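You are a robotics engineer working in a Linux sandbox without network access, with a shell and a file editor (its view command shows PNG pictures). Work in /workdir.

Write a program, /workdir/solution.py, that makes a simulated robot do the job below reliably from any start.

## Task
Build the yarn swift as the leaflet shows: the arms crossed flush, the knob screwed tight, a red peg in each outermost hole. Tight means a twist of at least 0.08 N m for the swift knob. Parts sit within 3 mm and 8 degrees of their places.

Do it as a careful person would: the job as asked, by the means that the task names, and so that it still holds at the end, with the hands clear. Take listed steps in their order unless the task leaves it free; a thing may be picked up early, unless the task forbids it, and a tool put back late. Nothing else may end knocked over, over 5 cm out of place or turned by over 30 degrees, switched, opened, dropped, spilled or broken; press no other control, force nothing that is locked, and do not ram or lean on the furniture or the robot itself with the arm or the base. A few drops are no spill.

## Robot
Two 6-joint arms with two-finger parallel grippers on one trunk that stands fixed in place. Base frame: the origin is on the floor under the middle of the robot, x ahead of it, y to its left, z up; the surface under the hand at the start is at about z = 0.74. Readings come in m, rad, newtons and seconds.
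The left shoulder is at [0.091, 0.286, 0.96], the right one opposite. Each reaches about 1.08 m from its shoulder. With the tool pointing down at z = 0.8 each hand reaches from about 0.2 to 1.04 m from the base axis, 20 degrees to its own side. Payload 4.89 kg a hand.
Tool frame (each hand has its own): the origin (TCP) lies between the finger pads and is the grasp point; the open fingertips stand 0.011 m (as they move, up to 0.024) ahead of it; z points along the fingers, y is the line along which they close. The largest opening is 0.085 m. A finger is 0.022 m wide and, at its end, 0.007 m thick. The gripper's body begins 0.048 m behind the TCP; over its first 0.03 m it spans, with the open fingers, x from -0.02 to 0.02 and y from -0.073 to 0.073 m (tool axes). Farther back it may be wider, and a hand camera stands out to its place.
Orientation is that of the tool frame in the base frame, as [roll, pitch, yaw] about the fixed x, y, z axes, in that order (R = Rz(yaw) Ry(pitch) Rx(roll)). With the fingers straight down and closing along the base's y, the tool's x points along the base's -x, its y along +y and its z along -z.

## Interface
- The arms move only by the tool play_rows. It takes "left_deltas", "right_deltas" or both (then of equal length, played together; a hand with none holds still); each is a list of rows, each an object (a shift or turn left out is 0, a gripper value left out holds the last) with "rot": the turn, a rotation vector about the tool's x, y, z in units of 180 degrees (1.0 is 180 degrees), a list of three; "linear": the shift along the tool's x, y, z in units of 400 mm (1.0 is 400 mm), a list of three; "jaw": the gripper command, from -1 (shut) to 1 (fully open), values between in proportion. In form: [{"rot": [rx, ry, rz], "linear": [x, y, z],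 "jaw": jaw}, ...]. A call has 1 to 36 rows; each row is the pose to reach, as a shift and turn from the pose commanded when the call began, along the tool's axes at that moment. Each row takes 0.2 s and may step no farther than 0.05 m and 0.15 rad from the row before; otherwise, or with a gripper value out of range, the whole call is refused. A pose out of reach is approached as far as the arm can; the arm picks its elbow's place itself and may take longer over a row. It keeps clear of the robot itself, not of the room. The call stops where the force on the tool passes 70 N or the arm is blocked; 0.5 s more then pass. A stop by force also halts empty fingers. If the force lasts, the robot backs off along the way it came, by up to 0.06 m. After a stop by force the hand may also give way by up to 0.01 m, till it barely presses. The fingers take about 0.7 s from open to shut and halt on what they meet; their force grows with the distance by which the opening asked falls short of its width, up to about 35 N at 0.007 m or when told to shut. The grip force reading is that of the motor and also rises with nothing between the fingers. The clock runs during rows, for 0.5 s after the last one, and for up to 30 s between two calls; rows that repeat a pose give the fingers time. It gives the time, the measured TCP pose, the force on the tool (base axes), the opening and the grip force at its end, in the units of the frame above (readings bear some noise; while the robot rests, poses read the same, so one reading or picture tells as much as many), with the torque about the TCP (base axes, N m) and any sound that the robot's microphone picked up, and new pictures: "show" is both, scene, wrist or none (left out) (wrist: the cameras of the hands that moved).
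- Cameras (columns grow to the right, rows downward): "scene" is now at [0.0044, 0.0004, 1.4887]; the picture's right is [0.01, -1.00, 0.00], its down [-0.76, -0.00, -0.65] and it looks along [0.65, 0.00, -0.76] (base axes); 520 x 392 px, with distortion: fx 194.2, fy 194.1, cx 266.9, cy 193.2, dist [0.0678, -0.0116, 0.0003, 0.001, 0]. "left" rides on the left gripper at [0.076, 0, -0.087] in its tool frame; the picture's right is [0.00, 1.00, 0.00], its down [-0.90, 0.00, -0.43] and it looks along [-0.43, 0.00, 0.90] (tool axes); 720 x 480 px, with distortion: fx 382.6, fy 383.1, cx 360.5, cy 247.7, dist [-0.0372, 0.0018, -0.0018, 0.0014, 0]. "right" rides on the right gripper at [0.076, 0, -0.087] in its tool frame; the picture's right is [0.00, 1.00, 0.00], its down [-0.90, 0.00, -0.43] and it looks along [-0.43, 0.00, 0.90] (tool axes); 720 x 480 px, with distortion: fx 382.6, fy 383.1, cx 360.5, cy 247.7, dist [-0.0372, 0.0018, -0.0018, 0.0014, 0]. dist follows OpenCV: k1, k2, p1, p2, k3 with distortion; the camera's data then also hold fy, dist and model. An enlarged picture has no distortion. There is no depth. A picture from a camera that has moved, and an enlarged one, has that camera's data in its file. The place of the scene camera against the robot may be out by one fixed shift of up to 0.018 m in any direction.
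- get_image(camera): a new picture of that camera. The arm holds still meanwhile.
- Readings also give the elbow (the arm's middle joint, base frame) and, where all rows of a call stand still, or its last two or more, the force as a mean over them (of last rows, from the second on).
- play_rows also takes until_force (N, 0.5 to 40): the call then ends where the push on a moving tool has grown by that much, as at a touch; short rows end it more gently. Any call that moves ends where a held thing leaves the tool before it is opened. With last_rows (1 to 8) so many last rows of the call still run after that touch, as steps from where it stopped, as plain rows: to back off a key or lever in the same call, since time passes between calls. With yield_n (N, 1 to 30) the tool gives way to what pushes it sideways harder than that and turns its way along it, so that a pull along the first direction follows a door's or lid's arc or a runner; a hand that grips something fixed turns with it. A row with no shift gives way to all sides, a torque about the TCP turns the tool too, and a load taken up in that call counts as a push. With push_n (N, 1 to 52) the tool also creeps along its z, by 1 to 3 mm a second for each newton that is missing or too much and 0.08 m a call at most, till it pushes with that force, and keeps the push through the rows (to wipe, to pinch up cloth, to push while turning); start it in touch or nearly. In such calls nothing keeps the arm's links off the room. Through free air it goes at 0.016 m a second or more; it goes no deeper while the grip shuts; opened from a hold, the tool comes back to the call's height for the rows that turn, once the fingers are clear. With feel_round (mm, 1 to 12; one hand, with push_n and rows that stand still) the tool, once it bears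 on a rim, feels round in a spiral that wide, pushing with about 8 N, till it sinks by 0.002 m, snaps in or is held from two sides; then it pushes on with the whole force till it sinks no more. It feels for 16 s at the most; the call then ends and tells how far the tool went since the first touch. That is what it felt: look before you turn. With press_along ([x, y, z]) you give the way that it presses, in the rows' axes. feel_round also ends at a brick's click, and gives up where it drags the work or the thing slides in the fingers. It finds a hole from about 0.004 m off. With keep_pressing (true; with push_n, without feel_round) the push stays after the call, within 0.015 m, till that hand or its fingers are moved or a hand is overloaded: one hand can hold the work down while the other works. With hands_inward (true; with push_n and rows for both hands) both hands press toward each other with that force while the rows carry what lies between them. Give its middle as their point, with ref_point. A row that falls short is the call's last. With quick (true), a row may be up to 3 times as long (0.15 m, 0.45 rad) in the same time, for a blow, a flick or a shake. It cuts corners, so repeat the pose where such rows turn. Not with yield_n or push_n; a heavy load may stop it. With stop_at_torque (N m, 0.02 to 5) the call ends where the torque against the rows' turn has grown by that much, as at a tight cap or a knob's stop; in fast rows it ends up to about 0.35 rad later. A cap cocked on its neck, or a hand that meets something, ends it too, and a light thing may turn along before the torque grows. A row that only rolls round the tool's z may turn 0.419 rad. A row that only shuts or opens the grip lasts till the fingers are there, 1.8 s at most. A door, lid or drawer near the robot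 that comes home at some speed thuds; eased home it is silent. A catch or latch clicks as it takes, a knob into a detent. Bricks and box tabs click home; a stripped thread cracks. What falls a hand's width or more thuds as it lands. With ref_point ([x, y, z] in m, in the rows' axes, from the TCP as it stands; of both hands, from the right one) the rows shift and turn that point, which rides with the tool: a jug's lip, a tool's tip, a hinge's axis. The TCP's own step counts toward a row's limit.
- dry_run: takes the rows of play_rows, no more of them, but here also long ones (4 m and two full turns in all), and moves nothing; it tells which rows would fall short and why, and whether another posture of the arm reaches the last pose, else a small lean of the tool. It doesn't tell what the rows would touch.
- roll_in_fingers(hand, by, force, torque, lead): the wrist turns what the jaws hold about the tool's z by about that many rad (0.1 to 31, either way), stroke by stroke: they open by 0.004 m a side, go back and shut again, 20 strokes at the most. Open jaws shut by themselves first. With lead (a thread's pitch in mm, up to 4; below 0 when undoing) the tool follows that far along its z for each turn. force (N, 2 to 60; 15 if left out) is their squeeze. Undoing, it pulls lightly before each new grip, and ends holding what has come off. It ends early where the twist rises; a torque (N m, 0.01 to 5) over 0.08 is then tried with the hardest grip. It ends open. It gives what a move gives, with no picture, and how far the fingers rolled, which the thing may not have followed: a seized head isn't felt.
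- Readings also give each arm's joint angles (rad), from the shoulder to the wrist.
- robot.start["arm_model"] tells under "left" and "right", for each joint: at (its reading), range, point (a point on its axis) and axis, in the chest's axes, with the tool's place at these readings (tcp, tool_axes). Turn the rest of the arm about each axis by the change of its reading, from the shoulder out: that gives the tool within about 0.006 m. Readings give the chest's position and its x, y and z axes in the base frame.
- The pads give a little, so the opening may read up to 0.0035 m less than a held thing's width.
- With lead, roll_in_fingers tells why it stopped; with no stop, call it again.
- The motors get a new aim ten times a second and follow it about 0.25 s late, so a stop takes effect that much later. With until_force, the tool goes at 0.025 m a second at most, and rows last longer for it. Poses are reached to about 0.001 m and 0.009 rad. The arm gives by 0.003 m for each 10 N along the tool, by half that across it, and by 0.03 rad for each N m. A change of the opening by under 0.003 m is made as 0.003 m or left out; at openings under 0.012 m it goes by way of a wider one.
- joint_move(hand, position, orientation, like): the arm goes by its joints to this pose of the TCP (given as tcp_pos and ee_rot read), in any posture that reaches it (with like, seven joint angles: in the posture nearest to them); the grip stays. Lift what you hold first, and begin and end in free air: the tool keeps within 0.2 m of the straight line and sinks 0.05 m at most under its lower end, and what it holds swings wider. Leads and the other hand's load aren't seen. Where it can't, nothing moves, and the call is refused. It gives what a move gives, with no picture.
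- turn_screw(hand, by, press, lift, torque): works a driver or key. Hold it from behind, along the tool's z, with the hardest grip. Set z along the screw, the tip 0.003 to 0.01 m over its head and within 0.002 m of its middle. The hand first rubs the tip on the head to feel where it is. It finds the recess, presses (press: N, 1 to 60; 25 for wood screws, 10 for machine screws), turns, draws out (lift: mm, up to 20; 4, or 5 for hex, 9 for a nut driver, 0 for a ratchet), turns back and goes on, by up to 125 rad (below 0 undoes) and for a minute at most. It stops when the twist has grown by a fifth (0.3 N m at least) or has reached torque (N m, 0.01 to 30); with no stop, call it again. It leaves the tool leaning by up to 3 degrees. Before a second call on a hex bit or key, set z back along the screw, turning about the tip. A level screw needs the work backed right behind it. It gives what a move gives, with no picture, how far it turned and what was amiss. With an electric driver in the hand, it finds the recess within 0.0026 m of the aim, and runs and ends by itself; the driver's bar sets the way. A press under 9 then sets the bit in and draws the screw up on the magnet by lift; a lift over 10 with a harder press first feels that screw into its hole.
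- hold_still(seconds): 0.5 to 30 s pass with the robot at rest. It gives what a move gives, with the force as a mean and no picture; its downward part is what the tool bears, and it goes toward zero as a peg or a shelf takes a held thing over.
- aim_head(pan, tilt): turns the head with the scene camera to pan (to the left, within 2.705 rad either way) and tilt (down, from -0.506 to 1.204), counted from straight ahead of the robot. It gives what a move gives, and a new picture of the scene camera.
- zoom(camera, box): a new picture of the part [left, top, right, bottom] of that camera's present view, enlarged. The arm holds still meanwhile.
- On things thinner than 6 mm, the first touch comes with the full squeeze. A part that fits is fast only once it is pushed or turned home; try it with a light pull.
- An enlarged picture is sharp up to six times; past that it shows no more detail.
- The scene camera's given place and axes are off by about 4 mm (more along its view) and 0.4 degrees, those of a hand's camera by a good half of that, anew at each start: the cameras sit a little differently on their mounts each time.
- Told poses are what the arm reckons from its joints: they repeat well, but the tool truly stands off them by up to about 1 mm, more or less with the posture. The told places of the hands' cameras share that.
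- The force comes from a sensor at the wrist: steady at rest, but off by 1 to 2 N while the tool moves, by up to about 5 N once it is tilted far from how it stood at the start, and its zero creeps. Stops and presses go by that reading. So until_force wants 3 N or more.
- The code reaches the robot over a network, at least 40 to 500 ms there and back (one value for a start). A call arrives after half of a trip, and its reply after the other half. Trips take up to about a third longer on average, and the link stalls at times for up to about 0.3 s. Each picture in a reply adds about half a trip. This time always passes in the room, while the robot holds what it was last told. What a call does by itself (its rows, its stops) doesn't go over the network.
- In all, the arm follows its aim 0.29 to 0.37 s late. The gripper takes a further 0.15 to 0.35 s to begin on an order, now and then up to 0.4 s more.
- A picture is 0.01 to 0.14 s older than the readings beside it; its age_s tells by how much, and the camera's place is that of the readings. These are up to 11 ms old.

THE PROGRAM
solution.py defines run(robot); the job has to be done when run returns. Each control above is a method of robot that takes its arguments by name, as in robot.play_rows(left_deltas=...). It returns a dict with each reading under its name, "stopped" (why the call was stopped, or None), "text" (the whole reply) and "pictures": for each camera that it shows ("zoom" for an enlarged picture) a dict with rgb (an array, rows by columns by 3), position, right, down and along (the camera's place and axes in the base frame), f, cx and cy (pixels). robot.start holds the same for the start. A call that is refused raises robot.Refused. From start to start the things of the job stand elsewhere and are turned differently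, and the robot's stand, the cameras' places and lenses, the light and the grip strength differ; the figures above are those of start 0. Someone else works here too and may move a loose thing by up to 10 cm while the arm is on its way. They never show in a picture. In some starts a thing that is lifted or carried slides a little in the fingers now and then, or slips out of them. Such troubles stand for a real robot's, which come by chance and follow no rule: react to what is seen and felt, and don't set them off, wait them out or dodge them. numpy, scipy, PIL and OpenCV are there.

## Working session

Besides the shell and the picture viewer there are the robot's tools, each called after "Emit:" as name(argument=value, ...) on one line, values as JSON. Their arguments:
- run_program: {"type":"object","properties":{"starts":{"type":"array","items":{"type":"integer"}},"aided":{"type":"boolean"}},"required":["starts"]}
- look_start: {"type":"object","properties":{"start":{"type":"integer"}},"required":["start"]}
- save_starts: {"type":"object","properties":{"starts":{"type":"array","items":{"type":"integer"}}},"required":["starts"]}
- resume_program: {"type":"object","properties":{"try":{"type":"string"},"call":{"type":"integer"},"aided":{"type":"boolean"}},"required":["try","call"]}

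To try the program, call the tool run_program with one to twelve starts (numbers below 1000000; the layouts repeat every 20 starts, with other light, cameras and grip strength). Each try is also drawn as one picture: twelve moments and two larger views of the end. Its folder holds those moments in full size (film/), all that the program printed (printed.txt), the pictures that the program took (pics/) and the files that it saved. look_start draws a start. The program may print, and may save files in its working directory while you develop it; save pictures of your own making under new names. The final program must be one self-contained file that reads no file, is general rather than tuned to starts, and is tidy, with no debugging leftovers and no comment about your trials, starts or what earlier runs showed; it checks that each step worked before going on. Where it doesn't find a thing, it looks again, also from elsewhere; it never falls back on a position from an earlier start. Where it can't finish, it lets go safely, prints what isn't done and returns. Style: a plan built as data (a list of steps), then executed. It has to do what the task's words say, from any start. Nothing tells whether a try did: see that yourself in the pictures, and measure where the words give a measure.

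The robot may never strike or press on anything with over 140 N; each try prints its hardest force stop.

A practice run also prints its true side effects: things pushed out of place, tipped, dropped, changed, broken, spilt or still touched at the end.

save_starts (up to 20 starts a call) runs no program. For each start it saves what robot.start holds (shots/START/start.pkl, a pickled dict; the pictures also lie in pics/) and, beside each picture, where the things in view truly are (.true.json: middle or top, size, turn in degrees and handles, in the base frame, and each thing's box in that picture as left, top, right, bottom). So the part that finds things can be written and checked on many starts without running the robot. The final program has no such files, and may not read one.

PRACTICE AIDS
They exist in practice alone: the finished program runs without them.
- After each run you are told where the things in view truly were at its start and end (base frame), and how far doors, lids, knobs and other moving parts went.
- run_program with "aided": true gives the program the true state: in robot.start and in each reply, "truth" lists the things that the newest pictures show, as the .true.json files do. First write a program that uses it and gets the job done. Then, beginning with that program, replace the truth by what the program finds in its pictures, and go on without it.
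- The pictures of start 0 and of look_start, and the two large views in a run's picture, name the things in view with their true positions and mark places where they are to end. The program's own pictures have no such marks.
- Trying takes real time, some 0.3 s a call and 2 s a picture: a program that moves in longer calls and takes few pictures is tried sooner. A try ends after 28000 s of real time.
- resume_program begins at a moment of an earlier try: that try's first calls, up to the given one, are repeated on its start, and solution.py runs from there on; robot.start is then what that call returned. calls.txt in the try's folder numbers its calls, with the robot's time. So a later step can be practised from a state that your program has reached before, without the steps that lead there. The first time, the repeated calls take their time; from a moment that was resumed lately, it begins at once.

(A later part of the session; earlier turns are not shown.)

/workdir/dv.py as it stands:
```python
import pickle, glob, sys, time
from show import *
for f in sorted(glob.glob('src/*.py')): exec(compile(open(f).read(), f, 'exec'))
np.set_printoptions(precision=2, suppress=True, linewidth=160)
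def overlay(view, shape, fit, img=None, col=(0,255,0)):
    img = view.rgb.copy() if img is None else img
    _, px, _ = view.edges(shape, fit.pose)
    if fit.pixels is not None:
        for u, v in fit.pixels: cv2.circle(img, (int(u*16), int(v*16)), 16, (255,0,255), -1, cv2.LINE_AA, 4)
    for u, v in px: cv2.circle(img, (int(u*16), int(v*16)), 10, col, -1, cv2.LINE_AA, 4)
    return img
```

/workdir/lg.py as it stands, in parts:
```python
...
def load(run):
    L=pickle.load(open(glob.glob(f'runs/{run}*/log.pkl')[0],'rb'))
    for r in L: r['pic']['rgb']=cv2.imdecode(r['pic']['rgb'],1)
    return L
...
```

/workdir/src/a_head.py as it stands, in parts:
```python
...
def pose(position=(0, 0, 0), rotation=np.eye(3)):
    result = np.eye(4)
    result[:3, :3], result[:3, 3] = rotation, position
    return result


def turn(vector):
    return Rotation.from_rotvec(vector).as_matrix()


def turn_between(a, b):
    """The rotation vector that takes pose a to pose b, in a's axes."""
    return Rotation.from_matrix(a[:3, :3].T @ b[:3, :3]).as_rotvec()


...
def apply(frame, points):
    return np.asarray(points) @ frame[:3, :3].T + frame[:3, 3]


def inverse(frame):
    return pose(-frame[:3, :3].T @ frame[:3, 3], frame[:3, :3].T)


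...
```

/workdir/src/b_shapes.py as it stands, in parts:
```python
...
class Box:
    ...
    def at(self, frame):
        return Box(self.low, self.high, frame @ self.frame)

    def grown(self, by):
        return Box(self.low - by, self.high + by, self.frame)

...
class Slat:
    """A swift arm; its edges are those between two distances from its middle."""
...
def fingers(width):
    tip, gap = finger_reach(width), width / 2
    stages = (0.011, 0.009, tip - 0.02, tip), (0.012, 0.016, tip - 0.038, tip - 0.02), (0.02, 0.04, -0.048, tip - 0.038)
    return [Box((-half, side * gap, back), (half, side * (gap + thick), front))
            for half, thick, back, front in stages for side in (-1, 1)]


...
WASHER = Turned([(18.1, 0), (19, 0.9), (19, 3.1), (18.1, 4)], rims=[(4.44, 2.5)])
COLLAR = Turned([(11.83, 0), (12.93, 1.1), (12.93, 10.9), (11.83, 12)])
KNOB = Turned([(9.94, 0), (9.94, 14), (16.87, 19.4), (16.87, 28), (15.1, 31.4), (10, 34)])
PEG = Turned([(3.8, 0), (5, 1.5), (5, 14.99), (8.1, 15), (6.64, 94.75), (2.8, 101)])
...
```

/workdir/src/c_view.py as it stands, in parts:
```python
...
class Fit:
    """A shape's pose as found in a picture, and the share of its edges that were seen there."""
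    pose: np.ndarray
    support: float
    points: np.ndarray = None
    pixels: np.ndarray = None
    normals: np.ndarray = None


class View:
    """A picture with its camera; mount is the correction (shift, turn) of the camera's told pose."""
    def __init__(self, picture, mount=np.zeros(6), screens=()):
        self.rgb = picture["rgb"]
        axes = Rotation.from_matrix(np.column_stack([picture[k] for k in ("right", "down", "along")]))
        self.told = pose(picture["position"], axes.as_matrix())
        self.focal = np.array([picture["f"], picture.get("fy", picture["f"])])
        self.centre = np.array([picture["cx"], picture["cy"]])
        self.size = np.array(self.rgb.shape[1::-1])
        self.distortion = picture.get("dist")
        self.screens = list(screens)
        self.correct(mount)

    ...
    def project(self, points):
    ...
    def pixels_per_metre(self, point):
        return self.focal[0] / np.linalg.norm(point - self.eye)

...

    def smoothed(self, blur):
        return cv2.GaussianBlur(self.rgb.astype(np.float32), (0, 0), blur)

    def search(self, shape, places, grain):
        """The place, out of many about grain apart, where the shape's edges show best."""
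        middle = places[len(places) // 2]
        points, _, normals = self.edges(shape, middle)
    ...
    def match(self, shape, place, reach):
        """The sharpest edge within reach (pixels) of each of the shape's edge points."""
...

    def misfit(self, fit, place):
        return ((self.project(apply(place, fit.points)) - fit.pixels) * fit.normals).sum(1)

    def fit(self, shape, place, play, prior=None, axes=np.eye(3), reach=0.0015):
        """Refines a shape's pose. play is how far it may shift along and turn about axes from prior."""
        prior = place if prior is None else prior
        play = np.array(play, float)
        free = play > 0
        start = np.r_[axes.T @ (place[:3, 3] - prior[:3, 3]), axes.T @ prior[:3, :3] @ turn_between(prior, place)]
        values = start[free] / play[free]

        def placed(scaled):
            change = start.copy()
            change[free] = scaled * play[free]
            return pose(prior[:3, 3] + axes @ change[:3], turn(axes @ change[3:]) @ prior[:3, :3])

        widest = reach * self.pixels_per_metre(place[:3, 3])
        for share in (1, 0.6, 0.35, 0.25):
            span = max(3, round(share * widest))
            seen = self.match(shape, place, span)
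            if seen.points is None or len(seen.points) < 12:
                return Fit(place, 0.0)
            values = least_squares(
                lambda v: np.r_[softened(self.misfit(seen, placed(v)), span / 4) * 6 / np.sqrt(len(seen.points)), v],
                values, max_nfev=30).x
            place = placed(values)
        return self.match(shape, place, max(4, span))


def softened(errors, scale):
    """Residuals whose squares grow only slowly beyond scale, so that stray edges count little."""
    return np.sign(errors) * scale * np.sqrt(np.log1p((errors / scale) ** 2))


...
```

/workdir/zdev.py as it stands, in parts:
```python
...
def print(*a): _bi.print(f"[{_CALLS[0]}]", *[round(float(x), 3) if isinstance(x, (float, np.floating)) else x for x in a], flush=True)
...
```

View /workdir/pics/a.png

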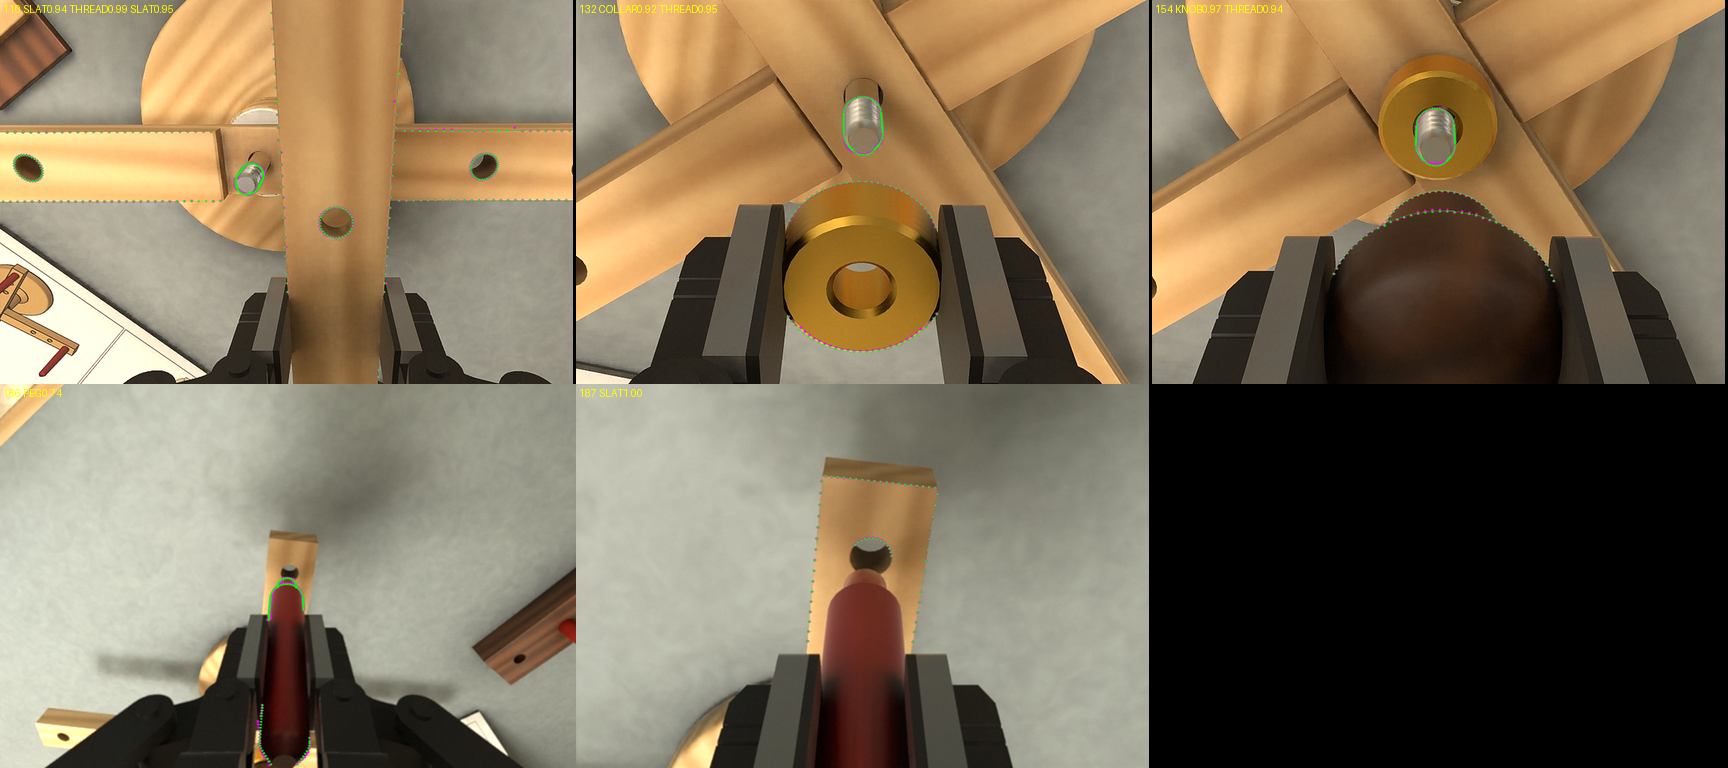

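```bash
cd /workdir
python - <<'E'
p='/workdir/src/c_view.py'
s=open(p).read()
a=s.index("    def fit(self, shape, place, play"); b=s.index("def softened")
s=s[:a]+'''
def refine(views, shape, place, play, prior=None, axes=None, reach=0.0015):
    """Fits a shape to its edges in the views; play is how far it may shift along and turn about axes from prior."""
    prior = place if prior is None else prior
    axes = prior[:3, :3] if axes is None else axes
    play = np.array(play, float)
    free = play > 0
    start = np.r_[axes.T @ (place[:3, 3] - prior[:3, 3]), axes.T @ prior[:3, :3] @ turn_between(prior, place)]
    values = start[free] / play[free]

    def placed(scaled):
        change = start.copy()
        change[free] = scaled * play[free]
        return pose(prior[:3, 3] + axes @ change[:3], turn(axes @ change[3:]) @ prior[:3, :3])

    def errors(scaled):
        return np.concatenate([view.errors(seen, placed(scaled), span / 4) for view, seen, span in sights] + [scaled])

    for share in (1, 0.6, 0.35, 0.25):
        spans = [max(3, round(share * reach * view.pixels_per_metre(place[:3, 3]))) for view in views]
        sights = [(view, view.match(shape, place, span), span) for view, span in zip(views, spans)]
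        sights = [sight for sight in sights if len(sight[1].points) >= 12]
        if not sights:
            return Fit(place, 0.0)
        values = least_squares(errors, values, max_nfev=30).x
        place = placed(values)
    return Fit(place, np.mean([view.match(shape, place, max(4, span)).support for view, span in zip(views, spans)]))


'''+s[b:]
s=s.replace('''    def misfit(self, fit, place):
        return ((self.project(apply(place, fit.points)) - fit.pixels) * fit.normals).sum(1)
''','''    def errors(self, seen, place, scale):
        """Weighted distances from the edges seen to those of the shape at place."""
        misfit = ((self.project(apply(place, seen.points)) - seen.pixels) * seen.normals).sum(1)
        return softened(misfit, scale) * 6 / np.sqrt(len(misfit))
''')
s=s.replace("    points: np.ndarray = None\n","    points: np.ndarray = ()\n")
s=s.replace('''    def smoothed(self, blur):
        return cv2.GaussianBlur(self.rgb.astype(np.float32), (0, 0), blur)
''','''    def smoothed(self, blur):
        blur = round(blur, 1)
        if blur not in self.blurred:
            self.blurred[blur] = cv2.GaussianBlur(self.rgb.astype(np.float32), (0, 0), blur)
        return self.blurred[blur]
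''').replace("        self.screens = list(screens)\n","        self.screens, self.blurred = list(screens), {}\n")
open(p,'w').write(s)
E
cat > t9.py <<'E'
from lg import *
np.set_printoptions(precision=2)
SH={'washer':WASHER,'collar':COLLAR,'knob':KNOB,'lower arm':Slat(True),'upper arm':Slat(False)}
def mk(r,side):
    p,w,m,ld=r['hands'][side]
    return View(r['pic'],m,[f.grown(0.001).at(p) for f in fingers(w)])
def held(runs):
    for run in runs:
        L=load(run)
        for i,r in enumerate(L):
            if not r['fits'] or not r['hands']: continue
            for side,(p,w,m,ld) in r['hands'].items():
                if ld and ld[0]!='foot' and r['fits'][0]['name'] in('WASHER','COLLAR','KNOB','PEG','SLAT') and not (ld[0].startswith('peg') and r['fits'][0]['name']!='PEG'):
                    vs=[mk(r,side)]+([mk(L[i+1],side)] if ld[0].startswith('peg') else [])
                    yield run,r,ld[0],vs,p,ld[1]
if __name__=='__main__':
  for run,r,name,vs,p,loc in held(sys.argv[1:]):
    sh=SH.get(name,PEG)
    f=refine(vs,sh,p@loc,(.004,.001,.004,.01,.08,.01),axes=p[:3,:3],reach=.002)
    l=inverse(p)@f.pose
    print(run,r['call'],name,round(f.support,2),(l[:3,3]-loc[:3,3])*1000,loc[:3,:3]@turn_between(loc,l)*1000)
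E
python t9.py 013 014 015 016_start25 016_start29
```

```text
013 62 washer 0.89 [-0.53 -0.31  0.33] [  9.17 -14.17   0.06]
013 71 washer 0.9 [-0.36 -0.01  0.79] [  7.83 -12.18   0.09]
014 62 washer 0.91 [-0.18 -0.42  0.22] [  8.75 -19.82   0.08]
014 86 lower arm 0.78 [-0.03  0.06  0.45] [  0.36 -20.65  -0.52]
014 95 lower arm 0.8 [-0.17 -0.07 -0.01] [ -0.72 -18.38   0.47]
015 62 washer 0.93 [-0.02 -0.45  0.35] [  8.25 -16.86   0.09]
015 86 lower arm 0.81 [0.62 0.2  0.66] [  0.43 -19.82  -5.62]
016_start25 62 washer 0.87 [-0.65 -0.18  2.12] [  0.96 -13.03   0.01]
016_start25 86 lower arm 0.72 [ 0.46 -0.06  0.88] [1.58 4.09 1.3 ]
016_start25 110 upper arm 0.94 [ 0.11 -0.46  0.82] [-0.62  0.69 -1.1 ]
016_start25 132 collar 1.0 [-0.58 -0.09  1.9 ] [-0.57  2.89 -0.  ]
016_start25 154 knob 1.0 [-0.4  -0.1   0.42] [  1.68 -12.26   0.02]
016_start25 186 peg 1 0.87 [-0.04  0.43 -0.32] [-4.87  6.81  0.03]
016_start25 210 peg 2 0.82 [-1.37  0.27  2.54] [-0.05 -0.35  0.  ]
016_start25 234 peg 3 0.85 [-1.01 -0.54  4.29] [ 1.2   7.53 -0.  ]
016_start25 258 peg 4 0.89 [ 0.05 -0.24  1.34] [-0.32  8.14  0.  ]
016_start29 60 washer 0.9 [-0.07  0.31  0.24] [-13.72  -9.78   0.  ]
016_start29 84 lower arm 0.85 [-0.35  1.05  0.55] [  2.07 -17.75   3.46]
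```

```bash
cd /workdir; ls; wc -l src/*.py; cat mk.sh
```

```text
dv.py
geo0.py
lg.py
lib0.py
lib1.py
mk.sh
mont.py
mounts.pkl
o0.py
pics
runs
shots
show.py
solution.py
src
start0
t1.py
t2.py
t2b.py
t3.py
t4.py
t5.py
t6.py
t7.py
t8.py
t9.py
v0.py
zdev.py
   86 src/a_head.py
  178 src/b_shapes.py
  176 src/c_view.py
  118 src/d_chart.py
  120 src/e_hand.py
  156 src/f_bench.py
  397 src/g_job.py
   33 src/h_plan.py
 1264 total
#!/bin/sh
cd /workdir; cat src/*.py > solution.py
[ "$1" = final ] || cat zdev.py >> solution.py
python -c "import ast;ast.parse(open('solution.py').read())" && wc -l solution.py
```

```bash
cd /workdir; cat src/a_head.py src/b_shapes.py src/c_view.py
```

```text
"""Builds the yarn swift: washer, both arms, collar and knob on the foot's spindle, then four pegs.

The head camera maps the table. Each hand's camera is calibrated on the foot and then measures
every part on the table, again in the fingers, and the place where it is to go. Lengths are in m.
"""
from dataclasses import dataclass

import cv2
import numpy as np
from scipy import ndimage
from scipy.optimize import least_squares
from scipy.spatial.transform import Rotation

TABLE = 0.74
UP = np.array([0.0, 0.0, 1.0])
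FORBIDDEN = 100.0


class Trouble(Exception):
    """A step did not work out; it may be tried again."""


# ---------------------------------------------------------------- poses (4 x 4 matrices)

def pose(position=(0, 0, 0), rotation=np.eye(3)):
    result = np.eye(4)
    result[:3, :3], result[:3, 3] = rotation, position
    return result


def turn(vector):
    return Rotation.from_rotvec(vector).as_matrix()


def turn_between(a, b):
    """The rotation vector that takes pose a to pose b, in a's axes."""
    return Rotation.from_matrix(a[:3, :3].T @ b[:3, :3]).as_rotvec()


def upright(x, y, z, yaw=0.0):
    return pose((x, y, z), turn(yaw * UP))


def downward(position, yaw, pitch=0.0):
    """A tool pose with the fingers down. At yaw 0 the camera is on the robot's side."""
    return pose(position, turn(yaw * UP) @ turn((0, pitch, 0)) @ np.diag([-1.0, 1.0, -1.0]))


def shifted(frame, shift):
    return pose(frame[:3, 3] + shift, frame[:3, :3])


def at_height(frame, z):
    return shifted(frame, (z - frame[2, 3]) * UP)


def apply(frame, points):
    return np.asarray(points) @ frame[:3, :3].T + frame[:3, 3]


def inverse(frame):
    return pose(-frame[:3, :3].T @ frame[:3, 3], frame[:3, :3].T)


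def yaw_of(frame):
    return np.arctan2(-frame[0, 1], frame[1, 1])


def wrap(angle, period=2 * np.pi):
    return (angle + period / 2) % period - period / 2


def heading(angle):
    return np.array([np.cos(angle), np.sin(angle), 0.0])


def apart(a, b):
    """The distance of two poses, seen from above."""
    return np.linalg.norm(a[:2, 3] - b[:2, 3])


def shortfall(value, wanted, least):
    """A cost: nothing at the wanted value or more, 1 at the least, and forbidding below that."""
    return np.maximum((wanted - value) / (wanted - least), 0) ** 2 + FORBIDDEN * (value < least)


# ---------------------------------------------------------------- shapes of the parts

def ring(radius, z, x=0.0, count=48):
    """Points and tangents of a level circle."""
    angle = np.linspace(0, 2 * np.pi, count, endpoint=False)
    cos, sin = np.cos(angle), np.sin(angle)
    return (np.column_stack([x + radius * cos, radius * sin, np.full(count, z)]),
            np.column_stack([-sin, cos, np.zeros(count)]))


def line(start, end, spacing):
    """Points and tangents of a straight edge."""
    start, end = np.array(start, float), np.array(end, float)
    length = np.linalg.norm(end - start)
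    count = max(1, round(length / spacing))
    share = (np.arange(count)[:, None] + 0.5) / count
    return start + share * (end - start), np.tile((end - start) / length, (count, 1))


def joined(edges):
    return np.vstack([edge[0] for edge in edges]), np.vstack([edge[1] for edge in edges])


class Box:
    """A box between two corners, in the axes of frame."""

    def __init__(self, low, high, frame=np.eye(4)):
        self.low, self.high = np.minimum(low, high), np.maximum(low, high)
        self.frame = frame

    def at(self, frame):
        return Box(self.low, self.high, frame @ self.frame)

    def grown(self, by):
        return Box(self.low - by, self.high + by, self.frame)

    def points(self, spacing=np.inf):
        """Points all through the box; its corners, if no spacing is given."""
        axes = [np.linspace(a, b, int((b - a) / spacing) + 2) for a, b in zip(self.low, self.high)]
        return apply(self.frame, np.stack(np.meshgrid(*axes), -1).reshape(-1, 3))

    def distance(self, points):
        """How near the points come; below zero if one is inside."""
        local = apply(inverse(self.frame), points)
        out = np.maximum(self.low - local, local - self.high)
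        return (np.linalg.norm(np.maximum(out, 0), axis=1) + np.minimum(out.max(1), 0)).min(initial=1.0)

    def hides(self, points, eye):
        back = inverse(self.frame)
        start = apply(back, eye)
        rays = apply(back, points) - start + 1e-12
        a, b = (self.low - start) / rays, (self.high - start) / rays
        return np.maximum(np.minimum(a, b).max(-1), 0) < np.minimum(np.maximum(a, b).min(-1), 1)


def slab(length, width, height):
    return Box((-length / 2, -width / 2, 0), (length / 2, width / 2, height))


class Turned:
    """A round part, given by its profile (radius, height in mm) and the rims on its top."""

    def __init__(self, profile, rims=(), spacing=0.001):
        profile = np.array(profile, float) / 1000
        self.profile = np.vstack([[0, profile[0, 1]], profile, [0, profile[-1, 1]]])
        self.rims = [ring(r / 1000, z / 1000, count=24) for r, z in rims]
        self.spacing = spacing
        self.radius, self.height = profile.max(0)

    def radius_at(self, z):
        return np.interp(z, self.profile[:, 1], self.profile[:, 0], left=0, right=0)

    def outline(self, eye):
        """Points and tangents of the edges that show from eye, in the part's own axes."""
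        start, step = self.profile[:-1], np.diff(self.profile, axis=0)
        outward = np.column_stack([step[:, 1], -step[:, 0]])
        offset = outward[:, 1] * (eye[2] - start[:, 1]) - outward[:, 0] * start[:, 0]
        reach, bearing = np.hypot(eye[0], eye[1]), np.arctan2(eye[1], eye[0])
        edges = []
        for face in range(1, len(start)):
            (radius, z), end = start[face], self.profile[face + 1]
            points, tangents = ring(radius, z, count=max(12, int(2 * np.pi * radius / self.spacing)))
            toward = points[:, :2] @ eye[:2] / radius
            before, after = (outward[k, 0] * toward + offset[k] > 0 for k in (face - 1, face))
            edges.append((points[before != after], tangents[before != after]))
            if abs(offset[face]) < abs(outward[face, 0] * reach):
                half = np.arccos(-offset[face] / (outward[face, 0] * reach))
                for side in (heading(bearing - half), heading(bearing + half)):
                    edges.append(line(radius * side + z * UP, end[0] * side + end[1] * UP, self.spacing))
        points, tangents = joined(edges)
        sight = (eye - points) / np.linalg.norm(eye - points, axis=1, keepdims=True)
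        ahead = points[:, None] + sight[:, None] * np.linspace(0.001, 0.06, 40)[:, None]
        inside = np.hypot(ahead[..., 0], ahead[..., 1]) < self.radius_at(ahead[..., 2]) - 0.0001
        shown = ~inside.any(1)
        return joined([(points[shown], tangents[shown])] + self.rims)

    def points(self):
        heights = np.linspace(1e-5, self.height - 1e-5, int(self.height / 0.005) + 2)
        return np.vstack([ring(r, z, count=max(8, int(r * 900)))[0]
                          for r, z in zip(self.radius_at(heights), heights)])

    def boxes(self):
        box = slab(2 * self.radius, self.radius, self.height)
        return [box.at(upright(0, 0, 0, k * np.pi / 3)) for k in range(3)]


class Slat:
    """A swift arm; its edges are those between two distances from its middle."""
    length, width, height, notch, outer_hole = 0.38, 0.028, 0.016, 0.0286, 0.17

    def __init__(self, notch_up, start=-0.19, end=0.19, spacing=0.003, crossed=False):
        self.notch_up = notch_up
        side, half, top, gap = self.width / 2, self.length / 2, self.height, self.notch / 2
        edges = [line((sign * gap, y, top), (sign * half, y, top), spacing)
                 for y in (-side, side) for sign in (-1, 1)]
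        edges += [line((x, -side, top), (x, side, top), spacing / 2) for x in (-half, half)]
        edges += [ring(0.00525, top, sign * x, 32) for x in (0.09, 0.13, self.outer_hole) for sign in (-1, 1)]
        if not crossed:
            floor = top / 2 if notch_up else top
            edges += [line((-gap, y, floor), (gap, y, floor), spacing) for y in (-side, side)]
            edges += [line((x, -side, top), (x, side, top), spacing) for x in (-gap - 0.0006, gap + 0.0006) if notch_up]
            edges.append(ring(0.00445, floor, count=32))
        points, tangents = joined(edges)
        kept = (points[:, 0] >= start) & (points[:, 0] <= end)
        self.edges = points[kept], tangents[kept]

    def outline(self, eye):
        return self.edges

    def points(self):
        return self.boxes()[0].points(0.008)

    def boxes(self):
        return [slab(self.length, self.width, self.height)]


class Solid:
    """Something made of boxes, which only has to be kept clear of."""

    def __init__(self, *boxes):
        self.parts = list(boxes)

    def points(self):
        return np.vstack([box.points(0.01) for box in self.parts])

    def boxes(self):
        return self.parts


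def finger_reach(width):
    """How far the fingertips stand ahead of the TCP."""
    return 0.024 - 0.013 * ((width - 0.009) / 0.076) ** 2


def fingers(width):
    tip, gap = finger_reach(width), width / 2
    stages = (0.011, 0.009, tip - 0.02, tip), (0.012, 0.016, tip - 0.038, tip - 0.02), (0.02, 0.04, -0.048, tip - 0.038)
    return [Box((-half, side * gap, back), (half, side * (gap + thick), front))
            for half, thick, back, front in stages for side in (-1, 1)]


GRIPPER = [Box((-0.025, -0.073, -0.11), (0.025, 0.073, -0.048)),
           Box((-0.045, -0.045, -0.30), (0.045, 0.045, -0.085)),
           Box((0.03, -0.03, -0.13), (0.10, 0.03, -0.078))]

DISC = Turned([(73.8, 0), (74.75, 1), (74.75, 17.8), (74.5, 19.1), (73.75, 20.2), (71.4, 21.2)], spacing=0.003)
THREAD = Turned([(4.05, 100.3), (4.05, 110.4), (2.9, 114)], spacing=0.0005)
FOOT = Turned([(75, 0), (75, 21), (21, 21.1), (21, 70), (4, 70.1), (4, 114)])
WASHER = Turned([(18.1, 0), (19, 0.9), (19, 3.1), (18.1, 4)], rims=[(4.44, 2.5)])
COLLAR = Turned([(11.83, 0), (12.93, 1.1), (12.93, 10.9), (11.83, 12)])
KNOB = Turned([(9.94, 0), (9.94, 14), (16.87, 19.4), (16.87, 28), (15.1, 31.4), (10, 34)])
PEG = Turned([(3.8, 0), (5, 1.5), (5, 14.99), (8.1, 15), (6.64, 94.75), (2.8, 101)])
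REST = Solid(slab(0.06, 0.06, 0.006), slab(0.06, 0.018, 0.013))
BLOCK = Solid(slab(0.2, 0.05, 0.024))
LEAFLET = Solid(Box((-0.21, -0.001, 0), (0.21, 0.001, 0.297), pose((0, 0.022, 0), turn((0.468, 0, 0)))),
                Box((-0.21, -0.001, 0), (0.21, 0.001, 0.271), pose((0, -0.171, 0), turn((-0.219, 0, 0)))))


# ---------------------------------------------------------------- pictures and edge fits

@dataclass
class Fit:
    """A shape's pose as found in a picture, and the share of its edges that were seen there."""
    pose: np.ndarray
    support: float
    points: np.ndarray = ()
    pixels: np.ndarray = None
    normals: np.ndarray = None


class View:
    """A picture with its camera; mount is the correction (shift, turn) of the camera's told pose."""

    def __init__(self, picture, mount=np.zeros(6), screens=()):
        self.rgb = picture["rgb"]
        axes = Rotation.from_matrix(np.column_stack([picture[k] for k in ("right", "down", "along")]))
        self.told = pose(picture["position"], axes.as_matrix())
        self.focal = np.array([picture["f"], picture.get("fy", picture["f"])])
        self.centre = np.array([picture["cx"], picture["cy"]])
        self.size = np.array(self.rgb.shape[1::-1])
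        self.distortion = picture.get("dist")
        self.screens, self.blurred = list(screens), {}
        self.correct(mount)

    def correct(self, mount):
        self.camera = self.told @ pose(mount[:3], turn(mount[3:]))
        self.eye = self.camera[:3, 3]

    def project(self, points):
        local = (points - self.eye) @ self.camera[:3, :3]
        flat = np.clip(local[..., :2] / np.maximum(local[..., 2:], 1e-3), -2, 2)
        if self.distortion is not None:
            k1, k2, p1, p2, k3 = self.distortion
            x, y = flat[..., 0], flat[..., 1]
            r2 = x * x + y * y
            gain = 1 + r2 * (k1 + r2 * (k2 + r2 * k3))
            flat = np.stack([x * gain + 2 * p1 * x * y + p2 * (r2 + 2 * x * x),
                             y * gain + 2 * p2 * x * y + p1 * (r2 + 2 * y * y)], -1)
        return flat * self.focal + self.centre

    def within(self, pixels, margin=1):
        return ((pixels >= margin) & (pixels <= self.size - 1 - margin)).all(-1)

    def shows(self, points):
        """Which points are in the picture and behind none of the screens (boxes in the way)."""
        shown = self.within(self.project(points), 3)
        for screen in self.screens:
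            shown[shown] = ~screen.hides(points[shown], self.eye)
        return shown

    def sample(self, pixels, image=None):
        pixels = pixels.astype(np.float32)
        return cv2.remap(self.rgb if image is None else image, pixels[..., 0], pixels[..., 1],
                         cv2.INTER_LINEAR, borderMode=cv2.BORDER_REPLICATE)

    def pixels_per_metre(self, point):
        return self.focal[0] / np.linalg.norm(point - self.eye)

    def box_round(self, point, radius):
        """The part of the picture to enlarge, to see everything within radius of point."""
        half = self.size / self.size[1] * radius * self.pixels_per_metre(point)
        half = np.clip(half, self.size / 12, self.size / 2)
        middle = np.clip(self.project(point), half, self.size - half)
        return [int(round(v)) for v in (*(middle - half), *(middle + half))]

    def edges(self, shape, place):
        """The shape's edge points in sight (its own axes), their pixels and their normals there."""
        points, tangents = shape.outline(apply(inverse(place), self.eye))
        world = apply(place, points)
        pixels = self.project(world)
        along = self.project(apply(place, points + 1e-4 * tangents)) - pixels
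        normals = along[:, ::-1] * (1, -1) / (np.linalg.norm(along, axis=1, keepdims=True) + 1e-12)
        shown = self.shows(world)
        return points[shown], pixels[shown], normals[shown]

    def smoothed(self, blur):
        blur = round(blur, 1)
        if blur not in self.blurred:
            self.blurred[blur] = cv2.GaussianBlur(self.rgb.astype(np.float32), (0, 0), blur)
        return self.blurred[blur]

    def search(self, shape, places, grain):
        """The place, out of many about grain apart, where the shape's edges show best."""
        middle = places[len(places) // 2]
        points, _, normals = self.edges(shape, middle)
        if len(points) < 12:
            return middle
        points, normals = (a[::len(a) // 150 + 1] for a in (points, normals))
        blur = max(1.2, 0.4 * grain * self.pixels_per_metre(apply(middle, points.mean(0))))
        image = colour_contrast(self.smoothed(blur))
        places = np.array(places)
        pixels = self.project(np.einsum("kij,nj->kni", places[:, :3, :3], points) + places[:, None, :3, 3])
        across = [self.sample(pixels + k * blur * normals, image) for k in (-3, -1, 1, 3)]
        sharp = 1.5 * (across[2] - across[1]) - 0.5 * (across[3] - across[0])
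        strength = np.linalg.norm(sharp, axis=-1) * self.within(pixels)
        return places[np.argmax((strength / (strength + 0.1)).sum(1))]

    def match(self, shape, place, reach):
        """The sharpest edge within reach (pixels) of each of the shape's edge points."""
        points, pixels, normals = self.edges(shape, place)
        if len(points) < 12:
            return Fit(place, 0.0)
        steps = np.arange(-reach - 1.5, reach + 1.6, 0.5)
        colours = self.sample(pixels[:, None] + steps[:, None] * normals[:, None], self.smoothed(1.2))
        change = np.linalg.norm(colours[:, 4:] - colours[:, :-4], axis=-1)
        contrast = colour_contrast(colours)
        contrast = np.linalg.norm(contrast[:, 4:] - contrast[:, :-4], axis=-1)[:, 1:-1]
        before, here, after = change[:, :-2], change[:, 1:-1], change[:, 2:]
        peak = (here >= before) & (here > after) & (here > 2.5)
        steps = steps[3:-3]
        best = np.argmax(peak * contrast * (1 - 0.5 * (steps / reach) ** 2), axis=1)
        pick = np.arange(len(points)), best
        bend = np.maximum(2 * here[pick] - before[pick] - after[pick], 1e-6)
        offset = steps[best] + 0.25 * (after[pick] - before[pick]) / bend
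        found = peak[pick] & (contrast[pick] > 0.04)
        tolerance = max(1.2, 0.0003 * self.pixels_per_metre(apply(place, points.mean(0))))
        support = np.mean(found & (np.abs(offset) < tolerance))
        return Fit(place, support, points[found], (pixels + offset[:, None] * normals)[found], normals[found])

    def errors(self, seen, place, scale):
        """Weighted distances from the edges seen to those of the shape at place."""
        misfit = ((self.project(apply(place, seen.points)) - seen.pixels) * seen.normals).sum(1)
        return softened(misfit, scale) * 6 / np.sqrt(len(misfit))


def refine(views, shape, place, play, prior=None, axes=None, reach=0.0015):
    """Fits a shape to its edges in the views; play is how far it may shift along and turn about axes from prior."""
    prior = place if prior is None else prior
    axes = prior[:3, :3] if axes is None else axes
    play = np.array(play, float)
    free = play > 0
    start = np.r_[axes.T @ (place[:3, 3] - prior[:3, 3]), axes.T @ prior[:3, :3] @ turn_between(prior, place)]
    values = start[free] / play[free]

    def placed(scaled):
        change = start.copy()
        change[free] = scaled * play[free]
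        return pose(prior[:3, 3] + axes @ change[:3], turn(axes @ change[3:]) @ prior[:3, :3])

    def errors(scaled):
        return np.concatenate([view.errors(seen, placed(scaled), span / 4) for view, seen, span in sights] + [scaled])

    for share in (1, 0.6, 0.35, 0.25):
        spans = [max(3, round(share * reach * view.pixels_per_metre(place[:3, 3]))) for view in views]
        sights = [(view, view.match(shape, place, span), span) for view, span in zip(views, spans)]
        sights = [sight for sight in sights if len(sight[1].points) >= 12]
        if not sights:
            return Fit(place, 0.0)
        values = least_squares(errors, values, max_nfev=30).x
        place = placed(values)
    return Fit(place, np.mean([view.match(shape, place, max(4, span)).support for view, span in zip(views, spans)]))


def softened(errors, scale):
    """Residuals whose squares grow only slowly beyond scale, so that stray edges count little."""
    return np.sign(errors) * scale * np.sqrt(np.log1p((errors / scale) ** 2))


def colour_contrast(rgb):
    """Brightness, redness and yellowness on log scales; shade changes mostly the first."""
    red, green, blue = np.moveaxis(np.log(rgb.astype(np.float32) + 8), -1, 0)
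    return np.stack([0.6 * green, 1.6 * (red - green), 1.6 * (green - blue)], -1)


def nearby(place, axes, ranges, grain, tilts=(0.0,)):
    """Poses on a grid round place: shifted along axes within ranges, tilted about the second axis."""
    steps = [np.arange(-round(r / grain), round(r / grain) + 1) * grain for r in ranges]
    shifts = np.stack(np.meshgrid(*steps), -1).reshape(-1, 3) @ axes.T
    places = np.tile(place, (len(tilts), len(shifts), 1, 1))
    places[..., :3, 3] += shifts
    places[..., :3, :3] = np.array([turn(t * axes[:, 1]) @ place[:3, :3] for t in tilts])[:, None]
    return places.reshape(-1, 4, 4)
```

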